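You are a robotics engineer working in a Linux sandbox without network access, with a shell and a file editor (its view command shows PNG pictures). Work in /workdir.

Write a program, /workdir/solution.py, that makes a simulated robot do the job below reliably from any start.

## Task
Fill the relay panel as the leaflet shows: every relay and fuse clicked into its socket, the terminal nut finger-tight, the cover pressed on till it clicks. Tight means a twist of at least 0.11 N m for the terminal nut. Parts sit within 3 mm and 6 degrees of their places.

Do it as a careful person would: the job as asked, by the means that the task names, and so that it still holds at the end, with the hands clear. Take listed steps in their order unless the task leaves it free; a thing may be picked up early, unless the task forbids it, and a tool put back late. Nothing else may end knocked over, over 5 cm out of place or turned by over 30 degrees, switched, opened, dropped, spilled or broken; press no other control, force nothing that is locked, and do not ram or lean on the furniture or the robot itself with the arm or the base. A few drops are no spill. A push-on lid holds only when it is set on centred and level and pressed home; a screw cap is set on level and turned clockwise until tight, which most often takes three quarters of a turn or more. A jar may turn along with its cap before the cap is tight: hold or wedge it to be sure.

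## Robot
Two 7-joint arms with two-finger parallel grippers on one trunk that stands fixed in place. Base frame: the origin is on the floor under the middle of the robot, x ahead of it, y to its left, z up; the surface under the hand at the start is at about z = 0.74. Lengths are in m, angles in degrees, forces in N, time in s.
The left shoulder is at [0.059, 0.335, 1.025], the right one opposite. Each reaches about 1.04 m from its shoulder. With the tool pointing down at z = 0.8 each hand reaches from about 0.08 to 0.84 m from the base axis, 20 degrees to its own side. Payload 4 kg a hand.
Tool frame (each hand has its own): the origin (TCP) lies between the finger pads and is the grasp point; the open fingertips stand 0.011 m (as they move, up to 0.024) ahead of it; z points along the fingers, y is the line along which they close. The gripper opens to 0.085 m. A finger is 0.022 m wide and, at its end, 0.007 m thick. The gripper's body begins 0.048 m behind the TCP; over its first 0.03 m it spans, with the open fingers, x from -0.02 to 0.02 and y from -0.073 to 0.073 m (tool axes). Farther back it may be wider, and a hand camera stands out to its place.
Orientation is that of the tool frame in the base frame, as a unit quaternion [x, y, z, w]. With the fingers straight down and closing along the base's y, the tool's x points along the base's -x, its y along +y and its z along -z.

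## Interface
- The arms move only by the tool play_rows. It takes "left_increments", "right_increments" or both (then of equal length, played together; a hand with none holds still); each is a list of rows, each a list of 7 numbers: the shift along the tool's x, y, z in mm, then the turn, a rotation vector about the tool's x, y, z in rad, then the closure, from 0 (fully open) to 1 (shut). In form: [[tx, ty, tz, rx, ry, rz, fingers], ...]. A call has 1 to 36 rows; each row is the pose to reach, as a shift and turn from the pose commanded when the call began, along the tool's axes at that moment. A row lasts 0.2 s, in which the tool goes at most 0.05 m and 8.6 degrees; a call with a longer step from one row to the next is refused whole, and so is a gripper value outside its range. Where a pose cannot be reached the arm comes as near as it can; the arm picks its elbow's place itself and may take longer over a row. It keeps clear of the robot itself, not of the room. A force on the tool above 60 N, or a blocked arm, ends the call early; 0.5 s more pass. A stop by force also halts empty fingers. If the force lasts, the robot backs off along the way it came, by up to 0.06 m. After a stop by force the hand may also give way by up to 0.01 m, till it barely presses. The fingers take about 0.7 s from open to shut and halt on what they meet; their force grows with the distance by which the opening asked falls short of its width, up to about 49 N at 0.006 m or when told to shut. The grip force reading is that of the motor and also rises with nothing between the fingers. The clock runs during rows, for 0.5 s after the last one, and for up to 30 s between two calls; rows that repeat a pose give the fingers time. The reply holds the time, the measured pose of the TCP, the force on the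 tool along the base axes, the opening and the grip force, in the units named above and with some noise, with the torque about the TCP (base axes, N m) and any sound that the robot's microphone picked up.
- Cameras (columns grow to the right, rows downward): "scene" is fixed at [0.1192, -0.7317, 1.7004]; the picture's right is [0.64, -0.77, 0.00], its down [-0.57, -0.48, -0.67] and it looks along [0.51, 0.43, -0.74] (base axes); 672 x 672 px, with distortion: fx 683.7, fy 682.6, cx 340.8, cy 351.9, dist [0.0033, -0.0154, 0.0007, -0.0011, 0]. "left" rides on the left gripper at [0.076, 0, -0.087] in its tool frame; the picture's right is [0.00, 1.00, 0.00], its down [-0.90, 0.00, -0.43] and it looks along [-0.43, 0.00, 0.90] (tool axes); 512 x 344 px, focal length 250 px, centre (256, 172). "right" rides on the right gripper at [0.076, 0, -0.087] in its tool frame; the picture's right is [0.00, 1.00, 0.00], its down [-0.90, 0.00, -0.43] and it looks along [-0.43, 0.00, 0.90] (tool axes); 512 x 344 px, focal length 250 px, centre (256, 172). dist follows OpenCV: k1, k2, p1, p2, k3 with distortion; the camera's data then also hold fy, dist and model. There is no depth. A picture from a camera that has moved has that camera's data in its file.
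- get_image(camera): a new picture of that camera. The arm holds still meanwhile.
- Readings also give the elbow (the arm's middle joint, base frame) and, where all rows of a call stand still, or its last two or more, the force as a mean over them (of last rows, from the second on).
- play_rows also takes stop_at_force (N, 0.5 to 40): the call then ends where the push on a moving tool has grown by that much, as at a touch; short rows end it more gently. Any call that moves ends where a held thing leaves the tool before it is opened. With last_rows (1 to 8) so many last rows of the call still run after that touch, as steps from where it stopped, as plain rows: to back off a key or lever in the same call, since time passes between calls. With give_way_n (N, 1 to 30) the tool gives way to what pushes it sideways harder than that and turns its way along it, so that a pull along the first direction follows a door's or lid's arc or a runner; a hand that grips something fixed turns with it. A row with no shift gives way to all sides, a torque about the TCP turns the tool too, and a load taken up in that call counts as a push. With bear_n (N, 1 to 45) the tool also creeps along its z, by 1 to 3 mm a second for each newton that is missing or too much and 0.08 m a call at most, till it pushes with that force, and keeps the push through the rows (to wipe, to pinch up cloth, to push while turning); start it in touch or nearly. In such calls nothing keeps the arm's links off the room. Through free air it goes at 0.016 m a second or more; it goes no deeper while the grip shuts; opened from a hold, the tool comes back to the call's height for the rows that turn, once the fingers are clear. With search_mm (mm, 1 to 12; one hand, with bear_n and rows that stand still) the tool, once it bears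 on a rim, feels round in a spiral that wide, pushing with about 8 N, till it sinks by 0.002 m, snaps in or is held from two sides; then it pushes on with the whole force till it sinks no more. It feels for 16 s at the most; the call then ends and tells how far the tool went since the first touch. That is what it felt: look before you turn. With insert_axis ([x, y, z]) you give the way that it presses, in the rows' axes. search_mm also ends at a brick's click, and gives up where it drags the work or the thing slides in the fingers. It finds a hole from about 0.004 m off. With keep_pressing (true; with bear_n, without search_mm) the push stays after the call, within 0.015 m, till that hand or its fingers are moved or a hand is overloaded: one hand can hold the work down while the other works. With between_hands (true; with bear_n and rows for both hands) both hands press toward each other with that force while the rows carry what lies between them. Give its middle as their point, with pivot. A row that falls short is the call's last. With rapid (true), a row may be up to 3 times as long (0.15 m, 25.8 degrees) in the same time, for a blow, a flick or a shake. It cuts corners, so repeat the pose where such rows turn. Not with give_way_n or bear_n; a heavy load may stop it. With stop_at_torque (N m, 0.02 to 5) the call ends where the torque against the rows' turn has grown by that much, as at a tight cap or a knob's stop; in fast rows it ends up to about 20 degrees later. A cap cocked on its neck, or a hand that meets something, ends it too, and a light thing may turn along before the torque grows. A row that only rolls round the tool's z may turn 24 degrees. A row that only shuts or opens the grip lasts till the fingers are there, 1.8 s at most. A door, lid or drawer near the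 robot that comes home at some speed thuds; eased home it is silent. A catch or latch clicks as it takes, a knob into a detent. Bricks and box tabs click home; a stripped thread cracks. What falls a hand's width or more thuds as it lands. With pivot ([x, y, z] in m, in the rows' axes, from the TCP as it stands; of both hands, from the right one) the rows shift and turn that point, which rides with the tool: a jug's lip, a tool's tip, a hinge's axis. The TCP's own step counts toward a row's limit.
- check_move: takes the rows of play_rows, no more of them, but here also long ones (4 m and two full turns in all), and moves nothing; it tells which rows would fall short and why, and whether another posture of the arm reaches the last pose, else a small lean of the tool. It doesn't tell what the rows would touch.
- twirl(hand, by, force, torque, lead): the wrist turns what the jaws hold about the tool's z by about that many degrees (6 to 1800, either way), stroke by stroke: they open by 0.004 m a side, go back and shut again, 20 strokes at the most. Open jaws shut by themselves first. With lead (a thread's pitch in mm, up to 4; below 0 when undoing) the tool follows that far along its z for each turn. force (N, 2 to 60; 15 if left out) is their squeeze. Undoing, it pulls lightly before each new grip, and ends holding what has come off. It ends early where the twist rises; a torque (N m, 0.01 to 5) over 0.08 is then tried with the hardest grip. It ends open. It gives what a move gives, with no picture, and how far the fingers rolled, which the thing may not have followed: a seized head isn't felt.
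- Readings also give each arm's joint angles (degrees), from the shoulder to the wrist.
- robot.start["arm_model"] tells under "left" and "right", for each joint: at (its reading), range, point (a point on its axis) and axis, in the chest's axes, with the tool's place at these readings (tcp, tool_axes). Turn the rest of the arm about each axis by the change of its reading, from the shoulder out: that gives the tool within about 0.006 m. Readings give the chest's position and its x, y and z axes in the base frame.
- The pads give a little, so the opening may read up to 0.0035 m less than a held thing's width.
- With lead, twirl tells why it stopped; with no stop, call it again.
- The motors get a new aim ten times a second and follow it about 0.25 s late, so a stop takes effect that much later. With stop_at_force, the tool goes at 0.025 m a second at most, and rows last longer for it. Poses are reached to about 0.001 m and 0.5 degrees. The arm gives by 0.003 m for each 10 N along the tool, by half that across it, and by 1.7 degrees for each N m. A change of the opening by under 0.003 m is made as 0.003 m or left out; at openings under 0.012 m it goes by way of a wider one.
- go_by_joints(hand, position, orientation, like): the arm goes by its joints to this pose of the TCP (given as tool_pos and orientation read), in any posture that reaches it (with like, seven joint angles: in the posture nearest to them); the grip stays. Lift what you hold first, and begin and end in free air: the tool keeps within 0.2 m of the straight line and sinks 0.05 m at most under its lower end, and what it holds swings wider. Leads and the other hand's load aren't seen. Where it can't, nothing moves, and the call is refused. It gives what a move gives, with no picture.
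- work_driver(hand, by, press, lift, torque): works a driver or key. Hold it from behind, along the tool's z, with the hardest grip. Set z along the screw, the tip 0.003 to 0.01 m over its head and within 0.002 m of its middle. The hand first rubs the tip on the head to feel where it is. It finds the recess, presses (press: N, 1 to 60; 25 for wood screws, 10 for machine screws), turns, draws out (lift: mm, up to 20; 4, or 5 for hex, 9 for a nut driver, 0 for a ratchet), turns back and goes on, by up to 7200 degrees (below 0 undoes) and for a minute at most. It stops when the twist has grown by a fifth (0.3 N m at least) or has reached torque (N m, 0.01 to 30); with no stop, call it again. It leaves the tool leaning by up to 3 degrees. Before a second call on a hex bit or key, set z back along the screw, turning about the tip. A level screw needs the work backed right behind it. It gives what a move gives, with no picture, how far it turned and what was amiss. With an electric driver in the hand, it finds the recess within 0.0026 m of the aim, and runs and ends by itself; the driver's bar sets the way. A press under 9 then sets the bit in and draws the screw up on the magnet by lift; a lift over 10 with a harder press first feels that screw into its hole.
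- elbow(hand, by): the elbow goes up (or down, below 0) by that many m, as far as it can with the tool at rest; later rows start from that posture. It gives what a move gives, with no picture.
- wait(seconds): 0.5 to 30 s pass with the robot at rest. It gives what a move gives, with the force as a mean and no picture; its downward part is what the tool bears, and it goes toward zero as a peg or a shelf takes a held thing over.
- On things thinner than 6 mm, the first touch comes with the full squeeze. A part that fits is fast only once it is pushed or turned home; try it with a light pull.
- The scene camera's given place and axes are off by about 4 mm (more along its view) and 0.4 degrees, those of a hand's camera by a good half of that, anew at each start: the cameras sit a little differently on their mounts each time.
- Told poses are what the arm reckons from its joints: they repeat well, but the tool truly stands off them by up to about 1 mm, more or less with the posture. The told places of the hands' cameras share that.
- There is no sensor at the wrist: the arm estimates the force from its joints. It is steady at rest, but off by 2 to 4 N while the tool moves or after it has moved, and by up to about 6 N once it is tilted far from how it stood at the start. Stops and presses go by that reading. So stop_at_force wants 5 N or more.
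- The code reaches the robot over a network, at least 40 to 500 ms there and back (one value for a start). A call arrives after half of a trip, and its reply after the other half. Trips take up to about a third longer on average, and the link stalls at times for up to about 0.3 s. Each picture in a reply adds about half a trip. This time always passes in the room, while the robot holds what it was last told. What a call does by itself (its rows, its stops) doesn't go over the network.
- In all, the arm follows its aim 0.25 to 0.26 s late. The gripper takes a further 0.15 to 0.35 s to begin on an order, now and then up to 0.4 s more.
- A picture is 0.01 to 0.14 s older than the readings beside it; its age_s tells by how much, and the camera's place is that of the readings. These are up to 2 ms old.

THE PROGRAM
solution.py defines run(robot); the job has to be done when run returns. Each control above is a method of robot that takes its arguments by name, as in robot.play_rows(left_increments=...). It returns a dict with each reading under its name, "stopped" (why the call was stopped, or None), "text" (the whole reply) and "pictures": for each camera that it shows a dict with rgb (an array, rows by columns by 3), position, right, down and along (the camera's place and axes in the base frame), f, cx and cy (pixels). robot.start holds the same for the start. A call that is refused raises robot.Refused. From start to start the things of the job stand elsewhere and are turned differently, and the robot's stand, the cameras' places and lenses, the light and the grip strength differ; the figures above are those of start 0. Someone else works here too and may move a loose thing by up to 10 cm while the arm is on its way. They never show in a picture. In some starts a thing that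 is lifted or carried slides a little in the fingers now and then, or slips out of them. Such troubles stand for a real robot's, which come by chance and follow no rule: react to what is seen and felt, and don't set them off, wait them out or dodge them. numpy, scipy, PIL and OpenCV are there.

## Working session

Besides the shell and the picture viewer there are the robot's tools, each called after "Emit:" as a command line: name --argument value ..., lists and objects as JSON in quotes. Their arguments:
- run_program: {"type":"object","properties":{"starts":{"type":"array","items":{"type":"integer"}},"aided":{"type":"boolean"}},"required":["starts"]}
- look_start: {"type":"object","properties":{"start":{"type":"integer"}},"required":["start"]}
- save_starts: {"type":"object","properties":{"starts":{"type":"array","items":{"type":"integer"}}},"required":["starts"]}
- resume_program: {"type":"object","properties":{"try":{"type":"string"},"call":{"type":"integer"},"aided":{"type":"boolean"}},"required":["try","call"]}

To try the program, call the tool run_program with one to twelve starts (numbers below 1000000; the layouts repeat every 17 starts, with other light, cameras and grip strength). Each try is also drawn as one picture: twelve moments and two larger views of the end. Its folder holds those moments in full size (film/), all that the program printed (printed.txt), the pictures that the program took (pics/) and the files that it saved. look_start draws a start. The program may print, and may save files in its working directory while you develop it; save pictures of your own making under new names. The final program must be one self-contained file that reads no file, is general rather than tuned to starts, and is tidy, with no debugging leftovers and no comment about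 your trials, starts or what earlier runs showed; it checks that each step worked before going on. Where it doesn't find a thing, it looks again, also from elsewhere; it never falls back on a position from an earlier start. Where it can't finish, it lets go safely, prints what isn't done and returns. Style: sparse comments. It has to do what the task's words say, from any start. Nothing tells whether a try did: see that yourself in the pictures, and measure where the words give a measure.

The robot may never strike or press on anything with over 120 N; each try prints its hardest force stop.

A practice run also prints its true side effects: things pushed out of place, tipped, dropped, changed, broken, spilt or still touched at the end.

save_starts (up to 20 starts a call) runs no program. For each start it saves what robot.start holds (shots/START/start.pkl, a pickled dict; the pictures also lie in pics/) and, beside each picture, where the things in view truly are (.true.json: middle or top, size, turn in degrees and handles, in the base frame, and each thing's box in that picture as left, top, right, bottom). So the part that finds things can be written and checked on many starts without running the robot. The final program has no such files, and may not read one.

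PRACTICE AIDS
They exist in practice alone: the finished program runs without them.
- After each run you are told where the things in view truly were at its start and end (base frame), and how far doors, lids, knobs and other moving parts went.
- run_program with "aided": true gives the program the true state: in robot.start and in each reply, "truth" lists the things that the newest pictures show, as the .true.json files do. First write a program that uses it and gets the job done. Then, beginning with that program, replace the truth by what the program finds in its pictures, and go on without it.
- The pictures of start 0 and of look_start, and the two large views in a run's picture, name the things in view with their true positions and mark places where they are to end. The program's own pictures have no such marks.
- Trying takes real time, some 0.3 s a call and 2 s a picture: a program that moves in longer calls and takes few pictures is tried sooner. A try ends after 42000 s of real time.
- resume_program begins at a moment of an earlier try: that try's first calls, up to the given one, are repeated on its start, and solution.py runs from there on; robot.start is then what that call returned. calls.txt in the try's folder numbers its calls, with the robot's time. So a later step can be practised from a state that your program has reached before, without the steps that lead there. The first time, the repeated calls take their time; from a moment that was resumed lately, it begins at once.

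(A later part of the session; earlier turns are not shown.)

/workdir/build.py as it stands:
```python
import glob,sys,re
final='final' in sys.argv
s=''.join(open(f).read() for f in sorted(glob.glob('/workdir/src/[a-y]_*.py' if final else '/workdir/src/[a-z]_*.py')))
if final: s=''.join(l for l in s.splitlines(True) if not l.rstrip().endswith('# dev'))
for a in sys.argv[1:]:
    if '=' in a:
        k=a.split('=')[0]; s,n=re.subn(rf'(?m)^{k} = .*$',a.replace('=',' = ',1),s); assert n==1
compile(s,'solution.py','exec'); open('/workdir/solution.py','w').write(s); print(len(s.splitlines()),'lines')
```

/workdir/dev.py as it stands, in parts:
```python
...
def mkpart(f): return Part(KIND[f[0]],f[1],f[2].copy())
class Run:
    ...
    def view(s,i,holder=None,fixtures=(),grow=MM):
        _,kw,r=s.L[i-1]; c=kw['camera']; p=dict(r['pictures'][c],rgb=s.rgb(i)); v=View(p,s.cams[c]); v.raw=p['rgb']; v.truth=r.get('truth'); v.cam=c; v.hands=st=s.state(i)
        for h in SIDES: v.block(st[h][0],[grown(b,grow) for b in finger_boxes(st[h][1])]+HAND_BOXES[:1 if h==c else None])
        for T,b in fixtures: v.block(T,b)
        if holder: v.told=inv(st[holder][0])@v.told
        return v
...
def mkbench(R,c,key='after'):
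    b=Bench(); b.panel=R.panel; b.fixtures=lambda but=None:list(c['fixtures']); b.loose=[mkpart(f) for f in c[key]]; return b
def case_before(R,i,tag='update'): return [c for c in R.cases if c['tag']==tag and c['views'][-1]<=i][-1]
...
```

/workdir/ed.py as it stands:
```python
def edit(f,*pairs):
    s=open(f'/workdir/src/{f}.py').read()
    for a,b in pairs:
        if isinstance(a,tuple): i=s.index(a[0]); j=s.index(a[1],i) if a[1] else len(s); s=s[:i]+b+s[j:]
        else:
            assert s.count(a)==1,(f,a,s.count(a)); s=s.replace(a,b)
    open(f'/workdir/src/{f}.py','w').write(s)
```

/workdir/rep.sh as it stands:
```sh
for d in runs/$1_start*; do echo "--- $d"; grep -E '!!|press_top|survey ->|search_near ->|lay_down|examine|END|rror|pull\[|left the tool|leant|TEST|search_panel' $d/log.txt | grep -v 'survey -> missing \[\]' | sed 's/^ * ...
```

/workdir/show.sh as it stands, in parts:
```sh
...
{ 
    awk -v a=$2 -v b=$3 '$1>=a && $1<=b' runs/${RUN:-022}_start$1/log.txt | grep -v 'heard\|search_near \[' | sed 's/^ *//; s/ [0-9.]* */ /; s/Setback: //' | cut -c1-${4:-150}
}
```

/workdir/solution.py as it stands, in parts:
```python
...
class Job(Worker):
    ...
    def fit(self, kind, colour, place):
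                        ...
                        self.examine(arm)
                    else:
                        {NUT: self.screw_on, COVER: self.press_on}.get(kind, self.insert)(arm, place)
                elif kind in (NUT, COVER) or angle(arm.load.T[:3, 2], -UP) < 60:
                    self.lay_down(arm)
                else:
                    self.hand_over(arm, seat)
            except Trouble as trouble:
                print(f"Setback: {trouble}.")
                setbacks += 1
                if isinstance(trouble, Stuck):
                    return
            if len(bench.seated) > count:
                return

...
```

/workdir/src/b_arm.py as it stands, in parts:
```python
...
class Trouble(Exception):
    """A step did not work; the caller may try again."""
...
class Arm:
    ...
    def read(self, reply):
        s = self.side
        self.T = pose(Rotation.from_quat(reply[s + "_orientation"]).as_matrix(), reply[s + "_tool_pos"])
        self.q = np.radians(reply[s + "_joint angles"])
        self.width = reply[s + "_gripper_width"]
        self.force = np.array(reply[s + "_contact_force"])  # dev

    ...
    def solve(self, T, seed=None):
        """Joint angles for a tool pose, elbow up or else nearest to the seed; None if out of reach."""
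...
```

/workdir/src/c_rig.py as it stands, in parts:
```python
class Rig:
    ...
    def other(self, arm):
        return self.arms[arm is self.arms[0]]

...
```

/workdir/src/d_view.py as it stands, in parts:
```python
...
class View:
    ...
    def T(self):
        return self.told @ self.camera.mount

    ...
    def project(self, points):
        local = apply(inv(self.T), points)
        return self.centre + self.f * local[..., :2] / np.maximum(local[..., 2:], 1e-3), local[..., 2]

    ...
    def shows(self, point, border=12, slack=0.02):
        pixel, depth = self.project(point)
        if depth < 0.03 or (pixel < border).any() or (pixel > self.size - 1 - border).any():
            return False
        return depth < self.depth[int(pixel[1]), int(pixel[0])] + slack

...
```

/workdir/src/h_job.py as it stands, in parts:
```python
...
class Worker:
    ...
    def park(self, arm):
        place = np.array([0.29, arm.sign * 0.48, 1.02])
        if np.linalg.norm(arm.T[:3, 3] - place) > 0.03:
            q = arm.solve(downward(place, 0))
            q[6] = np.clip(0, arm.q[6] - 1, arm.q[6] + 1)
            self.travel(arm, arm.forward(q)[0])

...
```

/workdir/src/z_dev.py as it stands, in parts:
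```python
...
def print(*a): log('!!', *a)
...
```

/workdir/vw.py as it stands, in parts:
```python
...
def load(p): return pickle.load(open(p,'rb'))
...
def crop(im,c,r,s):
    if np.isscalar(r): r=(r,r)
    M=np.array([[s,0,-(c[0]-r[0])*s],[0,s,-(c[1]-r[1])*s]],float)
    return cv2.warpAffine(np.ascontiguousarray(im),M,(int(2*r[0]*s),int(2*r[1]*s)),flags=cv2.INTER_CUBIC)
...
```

View /workdir/runs/031_start203/film.png

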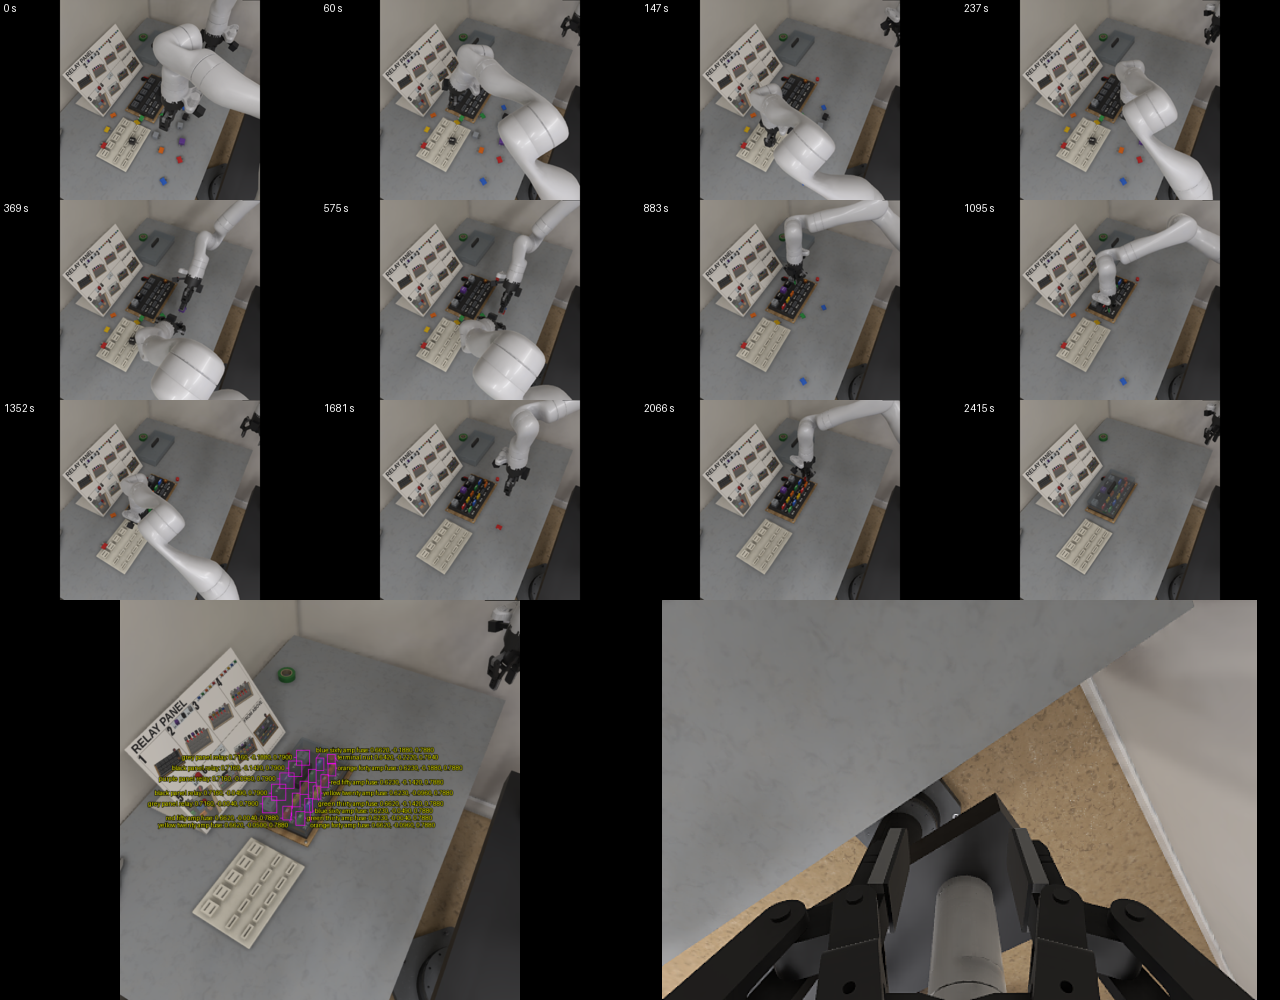

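```bash
cd /workdir; python - <<'E'
import cv2,glob,numpy as np,json
ims=[]
for d in sorted(glob.glob('runs/031_start*')):
    im=cv2.imread(sorted(glob.glob(d+'/film/*'))[-1])[60:340,150:470]
    im=cv2.resize(im,None,fx=1.25,fy=1.25,interpolation=cv2.INTER_CUBIC); cv2.putText(im,d[14:],(5,22),0,.7,(0,255,255),2); ims.append(im)
cv2.imwrite('o.png',np.vstack([np.hstack(ims[i:i+4]) for i in (0,4,8)]))
L=[l.split() for l in open('runs/031_start203/calls.txt')]
P=sorted(glob.glob('runs/031_start203/pics/*.json'),key=lambda f:int(f.split('/')[-1].split('_')[0]))[3:]
k=0;out=[];last=0
for l in L:
    t=float(l[1]); s=l[3][:2]
    if l[3]=='get_image':
        j=json.load(open(P[k])); s=f"[{k+1}{P[k].split('_')[-1][0]} {np.round(j['position'],2).tolist()}]".replace(', ',','); k+=1
    if 1370<t<1700: out.append((f'\n{l[0]} +{t-last:.0f}s@{t:.0f} ' if t-last>9 else '')+s)
    last=t
print(' '.join(out))
E
grep -n "def is_clear" -A16 src/f_plan.py; grep -n "def viewpoints" -A32 src/f_plan.py; grep -n "def panel_poses" -A12 src/f_plan.py;  grep -n "def survey_poses" -A12 src/f_plan.py
```

```text
go 
662 +12s@1382 go pl [166r [0.44,0.07,0.92]] pl [167r [0.48,-0.06,0.92]] pl [168r [0.39,-0.02,0.92]] pl pl pl pl pl pl go go [169r [0.46,-0.13,0.83]] go pl [170l [0.43,0.13,0.93]] pl [171l [0.36,0.12,0.92]] pl pl pl pl pl pl [172r [0.46,-0.17,0.87]] [173l [0.38,0.08,0.88]] pl go go [174l [0.62,-0.02,0.95]] pl pl pl pl pl pl pl 
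702 +16s@1475 go pl [175l [0.7,0.27,0.96]] pl [176l [0.71,0.2,0.93]] pl [177l [0.64,0.28,0.92]] 
709 +10s@1490 go pl pl pl pl pl go [178l [0.46,0.13,0.83]] go pl [179r [0.49,-0.13,0.93]] pl [180r [0.56,-0.12,0.92]] pl pl pl pl pl pl pl go pl go pl pl [181l [0.81,0.18,0.92]] pl [182l [0.74,0.06,0.92]] pl [183l [0.84,0.08,0.93]] pl pl pl pl pl pl pl go pl [184l [0.46,0.13,0.84]] go pl [185r [0.43,-0.12,0.94]] pl [186r [0.36,-0.11,0.93]] 
754 +10s@1595 go pl pl pl pl pl [187l [0.46,0.17,0.89]] [188r [0.54,-0.07,0.89]] pl go go [189r [0.62,-0.11,0.95]] pl pl pl 
769 +17s@1638 pl pl pl pl pl pl go [190r [0.4,-0.4,1.09]] go [191r [0.38,-0.12,1.09]] go [192r [0.56,-0.05,1.06]] go [193r [0.58,-0.36,1.08]] go [194r [0.56,-0.42,1.09]] pl [195r [0.56,-0.22,1.09]] go [196r [0.56,-0.02,1.09]] go [197r [0.52,-0.08,1.09]] go [198r [0.54,-0.4,1.09]] go [199r [0.58,-0.36,1.09]] go [200r [0.56,-0.14,1.01]] pl
45:def is_clear(solids, arm, poses):
46-    """Whether a hand and its load pass through these poses; they may come near things only at the ends."""
47-    groups = [*finger_points(round(arm.width, 3), 0.0), HAND_POINTS]
48-    groups += [apply(arm.load.T, arm.load.kind.skin)] if arm.load else []
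49-    rooms = (min(solids.clearance(apply(T, points)) for points in groups) for T in [poses[0], poses[-1], *poses[1:-1]])
50-    first, last = next(rooms), next(rooms)
51-    way = np.cumsum([np.dot(gap(A, B), (1, MM)) for A, B in zip(poses, poses[1:])])
52-    needed = np.minimum(0.02, np.minimum(first + 0.15 * way, last + 0.15 * (way[-1] - way))) - 2 * MM
53-    return all(room >= max(need, min(first, last, 2 * MM) - MM) for room, need in zip(rooms, needed))
54-
55-
56-def straight(A, B):
57-    return [A, *between(A, B, 0.015)]
58-
59-
60-def joint_path(arm, start, end):
61-    """The poses of a move by the joints, or None if it sags or strays."""
94:def viewpoints(arm, hover, point, solids, width, count=2, scale=1.0):
95-    """Poses near a hover pose from which the hand's camera sees a point from other sides."""
96-    q, options, chosen = arm.solve(hover), [], [hover]
97-    for x, y, z in itertools.product((0, -40, -75), (-70, -35, 0, 35, 70), (0, -35)):
98-        T = hover @ shift(x * scale * MM, y * scale * MM, z * MM)
99-        T[2, 3] = max(T[2, 3], hover[2, 3] - 0.01)
100-        eye = apply(T, CAMERA_AT)
101-        ray = (point - eye) @ T[:3, :3] @ CAMERA_AXES
102-        if ((np.abs(ray[:2]) < ray[2] * np.array([0.8, 0.52])).all() and solids.admit(T, width, 0.015, 0.012)
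103-                and solids.clearance(np.linspace(point, eye, 20)[2:]) > 0 and arm.solve(T, q) is not None):
104-            options.append(T)
105-
106-    def novelty(T):
107-        return min(angle(apply(T, CAMERA_AT) - point, apply(C, CAMERA_AT) - point) for C in chosen)
108-
109-    for _ in range(min(count, len(options))):
110-        chosen.append(max(options, key=novelty))
111-    return chosen[::-1]
112-
113-
114-# ---------------------------------------------------------------- grips
115-
116-STATION = np.array([0.46, 0.0, TABLE + 0.07])
117-HOVER = 70 * MM
118-DRAG_COST = 10
119-LEAST_SHARE = 0.65
120-# how far each finger stands off the part, the spare room around it, and what so tight a fit costs
121-ROOM = [(8 * MM, 2.5 * MM, 0.0), (5 * MM, 1.5 * MM, 0.5), (3 * MM, 0.5 * MM, 1.3),
122-        (5 * MM, 0.0, 1.7), (2 * MM, 0.0, 2.2)]
123-
124-
125-@dataclass(eq=False)
126-class Grip:
89:def panel_poses(arm, panel):
90-    eyes = [(55, y, 0) for y in (-95, 0, 95)] + [(-55, y, -165 * arm.sign) for y in (95, 0, -95)]
91-    return [sighting(apply(panel, (x * MM, y * MM, 0.225)), yaw) for x, y, yaw in eyes]
92-
93-
94-def viewpoints(arm, hover, point, solids, width, count=2, scale=1.0):
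95-    """Poses near a hover pose from which the hand's camera sees a point from other sides."""
96-    q, options, chosen = arm.solve(hover), [], [hover]
97-    for x, y, z in itertools.product((0, -40, -75), (-70, -35, 0, 35, 70), (0, -35)):
98-        T = hover @ shift(x * scale * MM, y * scale * MM, z * MM)
99-        T[2, 3] = max(T[2, 3], hover[2, 3] - 0.01)
100-        eye = apply(T, CAMERA_AT)
101-        ray = (point - eye) @ T[:3, :3] @ CAMERA_AXES
80:def survey_poses(arm):
81-    s = arm.sign
82-    return [sighting((x, s * y, z), s * yaw, lean, s * toward) for x, y, z, yaw, lean, toward in [
83-        (0.40, 0.40, 1.08, -170, 0, 0), (0.38, 0.12, 1.08, -170, 0, 0), (0.56, 0.05, 1.05, -150, 25, 0),
84-        (0.58, 0.36, 1.07, -170, 25, 0), (0.56, 0.42, 1.08, -90, 0, 0), (0.56, 0.22, 1.08, -90, 0, 0),
85-        (0.56, 0.02, 1.08, -90, 0, 0), (0.52, 0.08, 1.08, 0, 0, 0), (0.54, 0.40, 1.08, 0, 0, 0),
86-        (0.58, 0.36, 1.08, 90, 0, 0), (0.56, 0.14, 1.0, 90, 0, 0)]]
87-
88-
89-def panel_poses(arm, panel):
90-    eyes = [(55, y, 0) for y in (-95, 0, 95)] + [(-55, y, -165 * arm.sign) for y in (95, 0, -95)]
91-    return [sighting(apply(panel, (x * MM, y * MM, 0.225)), yaw) for x, y, yaw in eyes]
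92-
```

View /workdir/o.png

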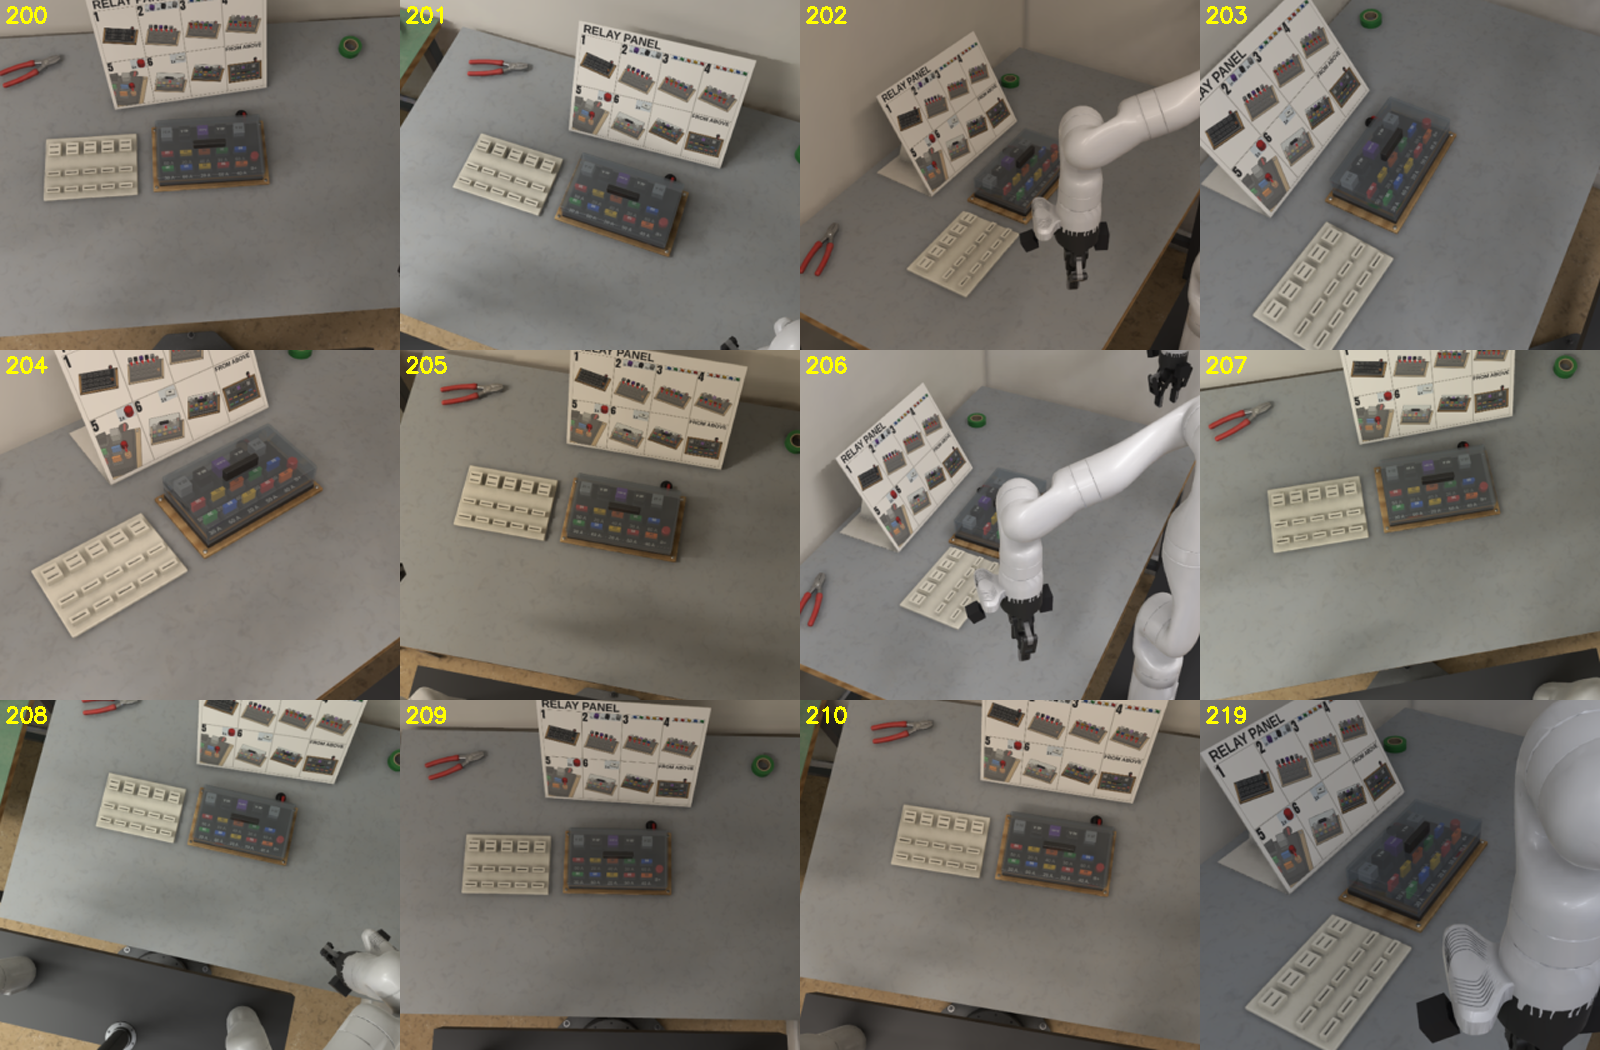

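```bash
cd /workdir; sed -n 56,80p src/f_plan.py; cat > t2.py <<'E'
from dev import *
import sys
from multiprocessing import Pool
class Fake:
    class Refused(Exception): pass
    def __init__(s,start): s.start=start
def mock(R,i):
    w=Worker(Fake(R.start)); w.note=lambda **k:None; rig=w.rig
    r=next(e[2] for e in R.L[i-1::-1] if e[0]!='get_image' and not isinstance(e[2],str))
    for a in rig.arms: a.read(r); a.aim=a.T.copy()
    c=case_before(R,i); w.bench=mkbench(R,c)
    def move(arm,T,step=0): arm.q=q if (q:=arm.solve(T,arm.q)) is not None else arm.q; arm.aim=arm.T=T.copy()
    def swing(arm,T,q): arm.q=q; arm.aim=arm.T=T.copy()
    rig.move,rig.swing=move,swing
    return w
def one(name):
    R=Run(name); out=[]
    for c in R.cases:
        if c['tag']=='load' and tuple(c['spread'])==(1,1,2.5):
            for off in (0,1,2):
                i=c['views'][-1]+off; res=[]
                for k in (0,1):
                    w=mock(R,i)
                    giver=next(a for a in w.rig.arms if a.side==c['side'])
                    if off==2: giver.width=0.0
                    arm=giver if k else w.rig.other(giver)
                    try: (w.make_room(arm) if hasattr(w,'make_room') else w.park(w.rig.other(arm))); res.append(1)
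                    except Trouble as t: res.append(0)
                out.append((off,*res))
    return out
if __name__=='__main__':
    names=[d[5:] for d in sorted(glob.glob('runs/030_start*'))]
    with Pool(8) as p: out=sum(p.map(one,names),[])
    print(len(out),sorted(Counter(out).items()))
E
time OMP_NUM_THREADS=1 python t2.py
```

```text
def straight(A, B):
    return [A, *between(A, B, 0.015)]


def joint_path(arm, start, end):
    """The poses of a move by the joints, or None if it sags or strays."""
    count = max(2, math.ceil(np.abs(end - start).max() / 0.05))
    poses = [arm.forward(q)[0] for q in np.linspace(start, end, count + 1)]
    places = np.array([T[:3, 3] for T in poses])
    strays = np.linalg.norm(places - np.linspace(places[0], places[-1], count + 1), axis=1).max() > 0.18
    return None if strays or places[:, 2].min() < places[[0, -1], 2].min() - 0.04 else poses


def raised(T, height):
    rise = max(0.0, height - T[2, 3])
    return shift(-rise * ramp(T[0, 3], 0.55, 0.8) * 0.6, 0, rise) @ T


def sighting(eye, yaw, lean=0.0, toward=0.0):
    """The pose of a hand that points down, but for a lean, with its camera at this place."""
    R = Rotation.from_rotvec(np.cross(heading(toward), UP) * math.radians(lean)).as_matrix() @ axes(-UP, heading(yaw))
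    return pose(R, np.array(eye) - R @ CAMERA_AT)


def survey_poses(arm):
471 [((0, 1, 1), 157), ((1, 1, 1), 157), ((2, 0, 1), 28), ((2, 1, 1), 129)]
real	0m12.062s
user	0m22.493s
sys	0m0.208s
```

```bash
cd /workdir; cat > e2.py <<'E'
from ed import edit
edit('b_arm',('''class Stuck(Trouble):''','''class Barred(Trouble):
    """There is no clear way for an arm."""


class Stuck(Trouble):'''))
edit('h_job',('raise Trouble(f"the {arm.side} arm finds no clear way")','raise Barred(f"the {arm.side} arm finds no clear way")'),
('''    def go(self, arm, T):
        self.park(self.rig.other(arm))
''','''    def make_room(self, arm):
        """Parks the other arm; if this one bars its way, this one goes first."""
        try:
            self.park(self.rig.other(arm))
        except Barred:
            self.park(arm)
            self.park(self.rig.other(arm))

    def go(self, arm, T):
        self.make_room(arm)
'''),
('''        views = []
        self.park(self.rig.other(arm))
''','''        views = []
        self.make_room(arm)
'''))
E
python e2.py; grep -n "park(" src/[a-y]_*.py; OMP_NUM_THREADS=1 python t2.py
```

```text
src/h_job.py:54:    def park(self, arm):
src/h_job.py:64:            self.park(self.rig.other(arm))
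src/h_job.py:66:            self.park(arm)
src/h_job.py:67:            self.park(self.rig.other(arm))
471 [((0, 1, 1), 157), ((1, 1, 1), 157), ((2, 1, 1), 157)]
```

```bash
cd /workdir; bash rep.sh 030 120 16 | grep -v 'press_top\|END\|All parts' | head -90; sed -n 75,142p src/g_bench.py
```

```text
--- runs/030_start106
163 362.5  !! the purple relay cannot be handed over as it is held.
250 515.5   lay_down right
464 913.4  plan -> blue fuse at [0.874 0.057 0.744] q0.55 tilt81 err [-1.  -0.4 -0.4] t87 left high c10.0 w0 o0 lean30 p
527 lay_down left
571 plan -> blue fuse at [0.875 0.057 0.744] q0.73 tilt88 err [-0.2 -0.4 -0.2] t87 left high c10.0 w0 o0 lean30 pull[-13
579 plan -> blue fuse at [0.875 0.056 0.743] q0.69 tilt87 err [ 0.1 -0.6 -1.3] t87 left high c10.0 w0 o0 lean30 pull[-13
603 search_near -> missing []
603 plan -> blue fuse at [0.841 0.073 0.743] q0.60 tilt86 err [-1.5 -1.1 -1. ] t87 left top c10.0 w0 o0 lean20 pull[-80.
610 plan -> blue fuse at [0.843 0.074 0.743] q0.70 tilt87 err [ 0.5 -0.5 -0.7] t87 left top c10.0 w0 o0 lean20 pull[-80.
627 search_near -> missing []
720 lay_down right
--- runs/030_start107
117 269.5  !! a pose is out of the left arm's reach.
210 464.3  !! the black relay is not where it was seen.
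219 480.4  search_near -> missing []
--- runs/030_start115
112 256.3     . go_by_joints stopped (left hand): the held thing left the tool; the commanded pose is now the measured o
112 256.3  !! the black relay slipped out of the left hand.
122 273.9  search_near -> missing []
264 582.5     . go_by_joints stopped (left hand): the held thing left the tool; the commanded pose is now the measured o
264 582.5  !! the grey relay slipped out of the left hand.
273 596.2  search_near -> missing []
294 638.8  !! the grey relay cannot be handed over as it is held.
425 879.6     . go_by_joints stopped (left hand): the held thing left the tool; the commanded pose is now the measured o
425 879.6  !! the orange fuse slipped out of the left hand.
442 902.0  search_near -> missing []
457 926.8     . go_by_joints stopped (left hand): the held thing left the tool; the commanded pose is now the measured o
457 926.8  !! the orange fuse slipped out of the left hand.
466 942.5  search_near -> missing []
727 . play_rows stopped in row 2 (left hand): the held thing left the tool; the commanded pose is now the measured one h
727 !! the red fuse slipped out of the left hand.
736 search_near -> missing []
--- runs/030_start132
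222 422.5  !! the black relay has slid in the fingers.
222 422.5  examine right
273 524.8      . play_rows stopped in row 2 (right hand): the held thing left the tool; the commanded pose is now the me
273 524.8  !! the grey relay slipped out of the right hand.
282 536.6  search_near -> missing []
426 813.2     . go_by_joints stopped (left hand): the held thing left the tool; the commanded pose is now the measured o
426 813.2  !! the orange fuse slipped out of the left hand.
435 826.8  search_near -> missing []
547 . play_rows stopped in row 3 (right hand): the held thing left the tool; the commanded pose is now the measured one
547 !! the blue fuse slipped out of the right hand.
557 search_near -> missing []
674 !! the blue fuse has slid in the fingers.
674 examine right
740 plan -> red fuse at [0.869 0.227 0.743] q0.67 tilt87 err [-0.5  0.4 -0.8] t87 left top c10.0 w0 o0 lean20 pull[-80. 
766 search_near -> missing []
--- runs/030_start133
210 495.4  !! the fingers met something on their way to the black relay.
221 515.7  !! the fingers met something on their way to the black relay.
232 536.5  !! the fingers met something on their way to the black relay.
232 536.5  lay_down left
232 536.5  !! there is no place to put the black relay down.
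232 536.5  lay_down left
232 536.5  !! there is no place to put the black relay down.
232 536.5  lay_down left
232 536.5  !! there is no place to put the black relay down.
243 557.7  search_near -> missing []
291 667.8   lay_down right
447 !! the orange fuse is not where it was seen.
631 . go_by_joints stopped (left hand): the held thing left the tool; the commanded pose is now the measured one
631 !! the blue fuse slipped out of the left hand.
640 search_near -> missing []
656 . go_by_joints stopped (left hand): the held thing left the tool; the commanded pose is now the measured one
--- runs/030_start14
238 447.6   lay_down right
321 597.3  !! the red fuse has slid in the fingers.
321 597.3  examine right
477 916.9     . go_by_joints stopped (left hand): the held thing left the tool; the commanded pose is now the measured o
477 916.9  !! the blue fuse slipped out of the left hand.
488 937.9  search_near -> missing []
--- runs/030_start151
60 145.3 survey -> missing [('fuse', 'green')]
214 452.7   lay_down left
282 564.9  !! the fingers did not get the grey relay (opening 0 mm).
536 !! the fingers did not get the green fuse (opening 0 mm).
536 plan -> green fuse at [0.761 0.169 0.744] q0.38 tilt87 err [ 1.1 -0.5 -0.5] t87 left top c10.0 w0 o0 lean10 pull[23.
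544 plan -> green fuse at [0.761 0.169 0.744] q0.38 tilt87 err [ 0.7 -0.4 -0.4] t87 left top c10.0 w0 o0 lean30 pull[13.
569 search_near -> missing []
569 plan -> green fuse at [0.772 0.189 0.743] q0.60 tilt86 err [ 1.4  0.4 -1. ] t87 left top c10.0 w0 o0 lean10 pull[13.
576 plan -> green fuse at [0.772 0.189 0.743] q0.60 tilt87 err [ 0.8  0.1 -0.9] t87 left top c10.0 w0 o0 lean10 pull[13.
601 search_near -> missing []
601 plan -> green fuse at [0.783 0.211 0.743] q0.62 tilt87 err [ 1.4  0.3 -0.8] t87 left high c10.0 w0 o0 lean10 pull[ 0
707 !! the fingers did not get the yellow fuse (opening 23 mm).
729 !! the fingers did not get the yellow fuse (opening 0 mm).
729 plan -> yellow fuse at [0.715 0.155 0.747] q0.64 tilt104 err [0.9 0.4 3. ] t87 left top c10.0 w0 o0 lean0 pull[-12. 
736 plan -> yellow fuse at [0.715 0.155 0.744] q0.70 tilt88 err [ 0.8  0.3 -0.4] t87 left top c10.0 w0 o0 lean0 pull[-45
753 search_near -> missing []
    def over_panel(self, point):
        return (np.abs(apply(inv(self.panel), point)[:2]) < PANEL_BOXES[1][1, :2]).all()

    def on_tray(self, point):
        return self.tray is not None and (np.abs(apply(inv(self.tray), point)[:2]) < TRAY_BOXES[0][1, :2] + 0.01).all()

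    def harmless(self, part, pull):
        """As much of a pull on a part as would leave the tray near its place if that came along; or None."""
        if not self.on_tray(part.at):
            return pull
        pull = unit(pull) * min(np.linalg.norm(pull), 0.035)
        return pull if np.linalg.norm((self.tray - self.tray_place)[:3, 3] + pull) < 0.042 else None

    def blends_in(self, part):
        """Whether a part lies where it looks too much like the panel to be measured in the usual way."""
        return part.colour in DULL and self.over_panel(part.at)

    def has_room(self, part):
        return (self.solids(part).distances(apply(part.T, part.kind.filling[::7])).min(0) < -MM).mean() < 0.25

    def credible(self, part):
        """Whether a part shows clearly enough, and can be where it seems to be."""
        return (part.quality > LEAST_QUALITY.get(part.colour, 0.25) and not self.blends_in(part) and self.has_room(part)
                and part.at[0] > 0.2 and abs(part.at[1] - self.panel[1, 3]) < 0.64)

    def discover(self, views):
        """Looks in these views for the parts whose places are not known."""
        found = []
        for colour in sorted({colour for _, colour in self.missing()}):
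            known = [part.at for part in self.loose if part.colour == colour]
            known += [at for at, shade in self.ruled_out if shade == colour]
            for near, merit in spots(views, colour)[:8]:
                seeing = best_views(views, near, 6)
                if len(seeing) > 1 and all(np.linalg.norm((near - at)[:2]) > 12 * MM for at in known):
                    fits = [fit_part(seeing, kind, colour, near) for kind in KINDS[colour]]
                    part = max(fits, key=lambda fit: fit.quality)
                    found.append((part.quality + 0.5 * merit - 0.2 * self.over_panel(part.at), part))
        for _, part in sorted(found, key=lambda entry: -entry[0]):
            if (part.kind, part.colour) in self.missing() and self.credible(part):
                self.loose.append(part)

    def discover_fallen(self, views):
        """Looks for dull relays on the panel, in views that were compared with those of the empty panel."""
        places = [near for near, merit in spots(views, "changed") if merit > 0.25 and self.over_panel(near)]
        found = [fit_fallen(views, np.r_[near[:2], TABLE + 53 * MM], self.solids()) for near in places]
        for part in sorted(found, key=lambda part: -part.quality):
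            if (RELAY, part.colour) in self.missing() and self.has_room(part):
                self.loose.append(part)

    def update(self, views, around):
        """Measures the loose parts around a point anew, and forgets those that are no longer there."""
        for part in [part for part in self.loose if np.linalg.norm(part.at - around) < 0.09]:
            seeing = best_views(views, part.at, 6)
            if len(seeing) < 2:
                continue
            before = part.at
            new = fit_part(seeing, part.kind, part.colour, before)
            part.T, part.quality = new.T, new.quality
            if not self.credible(part):
                self.loose.remove(part)
                self.ruled_out.append((before, part.colour))
        self.discover(views)

    def free_spot(self):
        """A place on the table within easy reach of both hands, with room around it."""
        grid = np.array([(x, y, TABLE) for x in np.arange(0.39, 0.53, 0.015) for y in np.arange(-0.4, 0.4, 0.015)])
        room = Solids(self.things()).distances(grid).min(0)
        return grid[np.argmax(np.minimum(room, 0.08) - 0.08 * np.linalg.norm((grid - STATION)[:, :2], axis=1))]
```

```bash
cd /workdir; python build.py LIMIT=12
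```

```text
2377 lines
```

Emit:
run_program --starts '[202,219,207]' --aided true

```text
start 202: the program ran to its end; ended at 1297 s after 622 calls; force stops 0; side effects: none; picture: runs/032_start202/film.png
truly, at the start (base frame, m): grey panel relay middle [0.477, 0.393, 0.754], turned -23.0 degrees; black panel relay middle [0.695, 0.481, 0.754], turned -161.0 degrees; purple panel relay middle [0.498, 0.047, 0.754], turned 32.0 degrees; black panel relay middle [0.761, 0.248, 0.758], turned -18.0 degrees; grey panel relay middle [0.493, 0.3, 0.754], turned 174.0 degrees; green thirty amp fuse middle [0.556, 0.267, 0.747], turned 39.0 degrees; blue sixty amp fuse middle [0.437, 0.155, 0.744], turned 111.0 degrees; yellow twenty amp fuse middle [0.818, 0.413, 0.744], turned 57.0 degrees; red fifty amp fuse middle [0.672, 0.359, 0.752], turned -8.0 degrees; orange forty amp fuse middle [0.586, 0.36, 0.765], turned -112.0 degrees; red fifty amp fuse middle [0.562, -0.109, 0.744], turned -102.0 degrees; yellow twenty amp fuse middle [0.698, 0.156, 0.748], turned -67.0 degrees; orange forty amp fuse middle [0.748, 0.147, 0.752], turned 7.0 degrees; green thirty amp fuse middle [0.761, 0.17, 0.744], turned -21.0 degrees; blue sixty amp fuse middle [0.571, 0.175, 0.75], turned -43.0 degrees; relay panel cover middle [0.552, -0.337, 0.778], turned -109.0 degrees
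truly, at the end (base frame, m): grey panel relay middle [0.716, -0.088, 0.79], turned 90.0 degrees; black panel relay middle [0.716, 0.05, 0.79], turned 90.0 degrees; purple panel relay middle [0.716, 0.004, 0.79], turned 90.0 degrees; black panel relay middle [0.716, -0.042, 0.79], turned 90.0 degrees; grey panel relay middle [0.716, 0.096, 0.79], turned -90.0 degrees; green thirty amp fuse middle [0.662, -0.042, 0.788], turned 90.0 degrees; blue sixty amp fuse middle [0.623, 0.05, 0.788], turned 90.0 degrees; yellow twenty amp fuse middle [0.662, 0.05, 0.788], turned 90.0 degrees; red fifty amp fuse middle [0.672, 0.359, 0.752], turned -8.0 degrees; orange forty amp fuse middle [0.662, 0.004, 0.788], turned 90.0 degrees; red fifty amp fuse middle [0.662, 0.096, 0.788], turned 90.0 degrees; yellow twenty amp fuse middle [0.697, 0.157, 0.748], turned -67.0 degrees; orange forty amp fuse middle [0.732, 0.15, 0.751], turned -21.0 degrees; green thirty amp fuse middle [0.623, 0.096, 0.788], turned 90.0 degrees; blue sixty amp fuse middle [0.662, -0.088, 0.788], turned 90.0 degrees; terminal nut middle [0.718, -0.286, 0.749], turned -158.0 degrees
seated 12 clock 1297 real 976 cpu 36

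start 219: the program ran to its end; ended at 1797 s after 957 calls; force stops 0; side effects: none; picture: runs/032_start219/film.png
truly, at the start (base frame, m): grey panel relay middle [0.477, 0.393, 0.754], turned -23.0 degrees; black panel relay middle [0.695, 0.481, 0.754], turned -161.0 degrees; purple panel relay middle [0.498, 0.047, 0.754], turned 32.0 degrees; black panel relay middle [0.761, 0.248, 0.758], turned -18.0 degrees; grey panel relay middle [0.493, 0.3, 0.754], turned 174.0 degrees; green thirty amp fuse middle [0.556, 0.267, 0.747], turned 39.0 degrees; blue sixty amp fuse middle [0.437, 0.155, 0.744], turned 111.0 degrees; yellow twenty amp fuse middle [0.818, 0.413, 0.744], turned 57.0 degrees; red fifty amp fuse middle [0.672, 0.359, 0.752], turned -8.0 degrees; orange forty amp fuse middle [0.586, 0.36, 0.765], turned -112.0 degrees; red fifty amp fuse middle [0.562, -0.109, 0.744], turned -102.0 degrees; yellow twenty amp fuse middle [0.698, 0.156, 0.748], turned -67.0 degrees; orange forty amp fuse middle [0.748, 0.147, 0.752], turned 7.0 degrees; green thirty amp fuse middle [0.761, 0.17, 0.744], turned -21.0 degrees; blue sixty amp fuse middle [0.571, 0.175, 0.75], turned -43.0 degrees; terminal nut middle [0.718, -0.286, 0.749], turned -158.0 degrees
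truly, at the end (base frame, m): grey panel relay middle [0.716, -0.088, 0.79], turned 90.0 degrees; black panel relay middle [0.716, 0.05, 0.79], turned 90.0 degrees; purple panel relay middle [0.716, 0.004, 0.79], turned -90.0 degrees; black panel relay middle [0.716, -0.042, 0.791], turned 90.0 degrees; grey panel relay middle [0.716, 0.096, 0.79], turned -90.0 degrees; green thirty amp fuse middle [0.662, -0.042, 0.788], turned 90.0 degrees; blue sixty amp fuse middle [0.623, 0.05, 0.788], turned 90.0 degrees; yellow twenty amp fuse middle [0.662, 0.051, 0.788], turned -90.0 degrees; red fifty amp fuse middle [0.672, 0.359, 0.752], turned -8.0 degrees; orange forty amp fuse middle [0.662, 0.004, 0.788], turned 90.0 degrees; red fifty amp fuse middle [0.662, 0.096, 0.788], turned 90.0 degrees; yellow twenty amp fuse middle [0.623, 0.005, 0.788], turned 90.0 degrees; orange forty amp fuse middle [0.748, 0.147, 0.752], turned 7.0 degrees; green thirty amp fuse middle [0.761, 0.17, 0.744], turned -21.0 degrees; blue sixty amp fuse middle [0.662, -0.087, 0.788], turned 90.0 degrees; terminal nut middle [0.718, -0.286, 0.749], turned -158.0 degrees
seated 12 clock 1797 real 1339 cpu 100

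start 207: the program ran to its end; ended at 1600 s after 709 calls; force stops 0; side effects: none; picture: runs/032_start207/film.png
truly, at the start (base frame, m): grey panel relay middle [0.623, 0.182, 0.762], turned 178.0 degrees; black panel relay middle [0.623, 0.008, 0.758], turned -102.0 degrees; purple panel relay middle [0.747, -0.127, 0.754], turned -79.0 degrees; black panel relay middle [0.571, 0.006, 0.758], turned 84.0 degrees; grey panel relay middle [0.442, -0.05, 0.754], turned -119.0 degrees; green thirty amp fuse middle [0.513, 0.038, 0.749], turned -136.0 degrees; blue sixty amp fuse middle [0.772, 0.34, 0.744], turned -44.0 degrees; yellow twenty amp fuse middle [0.7, 0.055, 0.749], turned -113.0 degrees; red fifty amp fuse middle [0.55, 0.217, 0.763], turned 1.0 degrees; orange forty amp fuse middle [0.511, -0.091, 0.744], turned -79.0 degrees; red fifty amp fuse middle [0.38, 0.025, 0.744], turned 127.0 degrees; yellow twenty amp fuse middle [0.6, 0.382, 0.744], turned 87.0 degrees; orange forty amp fuse middle [0.414, 0.184, 0.744], turned -178.0 degrees; green thirty amp fuse middle [0.46, 0.089, 0.744], turned 71.0 degrees; blue sixty amp fuse middle [0.494, 0.188, 0.744], turned -132.0 degrees; terminal nut middle [0.468, -0.243, 0.749], turned 80.0 degrees
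truly, at the end (base frame, m): grey panel relay middle [0.666, -0.238, 0.79], turned 90.0 degrees; black panel relay middle [0.666, -0.191, 0.791], turned -90.0 degrees; purple panel relay middle [0.666, -0.145, 0.79], turned 90.0 degrees; black panel relay middle [0.666, -0.099, 0.791], turned 90.0 degrees; grey panel relay middle [0.666, -0.054, 0.79], turned 90.0 degrees; green thirty amp fuse middle [0.573, -0.054, 0.788], turned -90.0 degrees; blue sixty amp fuse middle [0.612, -0.238, 0.788], turned 90.0 degrees; yellow twenty amp fuse middle [0.7, 0.055, 0.749], turned -113.0 degrees; red fifty amp fuse middle [0.55, 0.217, 0.763], turned 1.0 degrees; orange forty amp fuse middle [0.612, -0.146, 0.788], turned 90.0 degrees; red fifty amp fuse middle [0.612, -0.054, 0.788], turned 90.0 degrees; yellow twenty amp fuse middle [0.612, -0.1, 0.788], turned 90.0 degrees; orange forty amp fuse middle [0.414, 0.184, 0.744], turned -178.0 degrees; green thirty amp fuse middle [0.612, -0.192, 0.788], turned 90.0 degrees; blue sixty amp fuse middle [0.573, -0.1, 0.788], turned 90.0 degrees; terminal nut middle [0.468, -0.243, 0.749], turned 80.0 degrees
seated 12 clock 1599 real 1187 cpu 49
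```

```bash
cd /workdir; cp final_v2.py solution.py; for s in 202 219 207; do echo "-- $s"; grep -E '!!|survey ->|search_near ->|plan -> green|= green' runs/032_start$s/log.txt | sed 's/^ *//; s/ [0-9.]* */ /; s/Setback: //' | cut -c1-125 | head -24; done
```

```text
-- 202
60 146.9 survey -> missing [('fuse', 'green')]
367 756.1  !! the yellow fuse has slid in the fingers.
409 858.3 fit ==== green fuse
409 858.3  plan -> green fuse at [0.557 0.267 0.747] q0.61 tilt80 err [0.9 0.5 0. ] t76 left pass c2.6 w29 o39 lean13
409 858.3  plan -> green fuse at [0.762 0.171 0.759] q0.26 tilt176 err [ 0.9  0.5 14.8] t87 left pass c2.7 w29 o45 lean10
416 875.9   plan -> green fuse at [0.557 0.266 0.747] q0.64 tilt74 err [ 1.   0.5 -0.1] t76 left pass c2.3 w29 o39 lean11
488 fit ==== green fuse
488 plan -> green fuse at [0.762 0.171 0.759] q0.26 tilt176 err [ 0.9  0.5 14.8] t87 left pass c2.7 w29 o45 lean10
496 plan -> green fuse at [0.757 0.17  0.759] q0.30 tilt163 err [-3.8 -0.5 15.3] t87 left pass c3.3 w29 o45 lean10
508 !! the fingers did not get the green fuse (opening 0 mm).
508 plan -> green fuse at [0.765 0.173 0.745] q0.69 tilt84 err [-0.1  0.5  0.8] t87 left top c10.0 w0 o0 lean10 pull[23. 39. 
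515 plan -> green fuse at [0.765 0.173 0.744] q0.57 tilt88 err [0.2 0.1 0.3] t87 left top c10.0 w0 o0 lean10 pull[23. 39.  0.
540 search_near -> missing []
540 plan -> green fuse at [0.787 0.212 0.744] q0.64 tilt87 err [-0.1 -0.1 -0.4] t87 left move c7.9 w29 o45 lean17
547 plan -> green fuse at [0.787 0.212 0.743] q0.58 tilt86 err [ 0.   0.1 -0.7] t87 left pass c3.1 w29 o45 lean6
-- 219
60 145.5 survey -> missing []
397 801.9 fit ==== green fuse
397 801.9  plan -> green fuse at [0.557 0.266 0.746] q0.61 tilt82 err [ 1.1  0.3 -0.6] t76 left pass c2.7 w29 o45 lean8
397 801.9  plan -> green fuse at [ 0.911 -0.408  0.781] q0.28 tilt84 err [ 149.7 -577.7   37.2] t87 right high c10.0 w0 o0 le
404 818.7   plan -> green fuse at [0.557 0.267 0.746] q0.57 tilt81 err [ 0.9  0.7 -1. ] t76 left pass c2.6 w29 o45 lean13
476 965.5 fit ==== green fuse
476 965.5  plan -> green fuse at [ 0.911 -0.408  0.781] q0.28 tilt84 err [ 248.7 -365.7   -6.8] t0 right high c10.0 w0 o0 lea
485 982.2  !! the green fuse is not where it was seen.
502 search_near -> missing [('fuse', 'green')]
548 survey -> missing []
548 plan -> green fuse at [ 0.936 -0.418  0.752] q0.27 tilt103 err [ 274.4 -375.6  -35.7] t0 right top c10.0 w0 o0 lean30 pul
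556 !! the green fuse is not where it was seen.
573 search_near -> missing [('fuse', 'green')]
618 survey -> missing [('fuse', 'green')]
618 !! no green fuse is to be seen.
685 search_near -> missing [('fuse', 'green')]
704 !! the fingers did not get the yellow fuse (opening 23 mm).
730 search_near -> missing []
752 search_near -> missing []
776 !! the fingers did not get the yellow fuse (opening 23 mm).
801 search_near -> missing [('fuse', 'green')]
829 search_near -> missing [('fuse', 'green')]
853 search_near -> missing [('fuse', 'green')]
873 !! the fingers did not get the yellow fuse (opening 23 mm).
-- 207
59 139.0 survey -> missing [('relay', 'grey')]
199 455.9  !! the fingers did not get the purple relay (opening 0 mm).
292 658.1  !! the grey relay is not where it was seen.
309 691.6  search_near -> missing [('relay', 'grey')]
367 818.5  survey -> missing []
524 !! the orange fuse has slid in the fingers.
543 fit ==== green fuse
543 plan -> green fuse at [0.461 0.089 0.744] q0.55 tilt86 err [ 0.6 -0.2 -0.2] t87 left pass c1.9 w29 o45 lean4
543 plan -> green fuse at [0.512 0.039 0.749] q0.38 tilt100 err [-0.5  0.6  0.1] t98 left pass c2.3 w29 o45 lean14
551 plan -> green fuse at [0.461 0.089 0.744] q0.69 tilt90 err [ 0.9 -0.2  0.4] t87 left pass c1.6 w29 o45 lean3
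629 fit ==== green fuse
629 plan -> green fuse at [0.513 0.038 0.749] q0.62 tilt99 err [0.  0.2 0.1] t98 right pass c2.3 w29 o45 lean9
636 plan -> green fuse at [0.511 0.038 0.749] q0.48 tilt88 err [-1.5  0.2 -0.5] t98 right pass c2.2 w29 o45 lean9
```

```bash
cd /workdir; cat > t3.py <<'E'
from dev import *
R=Run('032_start219'); p=np.array([.761,.17,.744])
for c in R.cases:
    if c['tag']=='update' and c['views'][-1]>600:
        g=[(k,np.round(mkpart(f).at,3).tolist()) for k in ('before','after') for f in c[k] if f[1]=='green']
        print(c['views'][-1],np.round(c['around'],2),g)
idx=[i+1 for i,e in enumerate(R.L) if e[0]=='get_image']
ims=[]
for lo,hi,n in ((573,618,8),(704,853,16)):
    V=[(i,R.view(i)) for i in idx if lo<i<=hi]
    V=[(i,v) for i,v in V if v.shows(p)]
    V=sorted(V,key=lambda a:np.linalg.norm(a[1].eye-p))[:n]
    for i,v in V:
        c,d=v.project(p); r=.04*v.f/d
        im=np.ascontiguousarray(crop(v.raw,c,r,180/(2*r)))[:178,:178].copy(); cv2.putText(im,f'{i} {d*100:.0f}',(2,12),0,.45,(255,255,0),1); ims.append(im)
ims+= [ims[0]*0]*(-len(ims)%8)
cv2.imwrite('o.png',np.vstack([np.hstack(ims[i:i+8]) for i in range(0,len(ims),8)])[...,::-1])
E
OMP_NUM_THREADS=1 python t3.py
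```

```text
625 [0.44 0.16 0.74] []
667 [0.69 0.15 0.75] []
692 [0.69 0.16 0.74] [('after', [0.759, 0.168, 0.751])]
704 [0.69 0.16 0.74] [('before', [0.759, 0.168, 0.751]), ('after', [0.759, 0.169, 0.752])]
713 [0.7  0.16 0.75] [('before', [0.759, 0.169, 0.752]), ('after', [0.759, 0.169, 0.752])]
737 [0.69 0.16 0.74] [('before', [0.759, 0.169, 0.752]), ('after', [0.759, 0.169, 0.752])]
763 [0.68 0.16 0.75] [('before', [0.759, 0.169, 0.752]), ('after', [0.757, 0.172, 0.755])]
776 [0.68 0.16 0.74] [('before', [0.757, 0.172, 0.755]), ('after', [0.758, 0.169, 0.752])]
785 [0.69 0.16 0.75] [('before', [0.758, 0.169, 0.752])]
811 [0.69 0.16 0.75] []
836 [0.71 0.16 0.75] []
860 [0.67 0.16 0.75] []
873 [0.67 0.16 0.74] []
880 [0.68 0.16 0.75] []
893 [0.68 0.16 0.74] []
900 [0.68 0.16 0.75] []
925 [0.56 0.16 0.74] []
```

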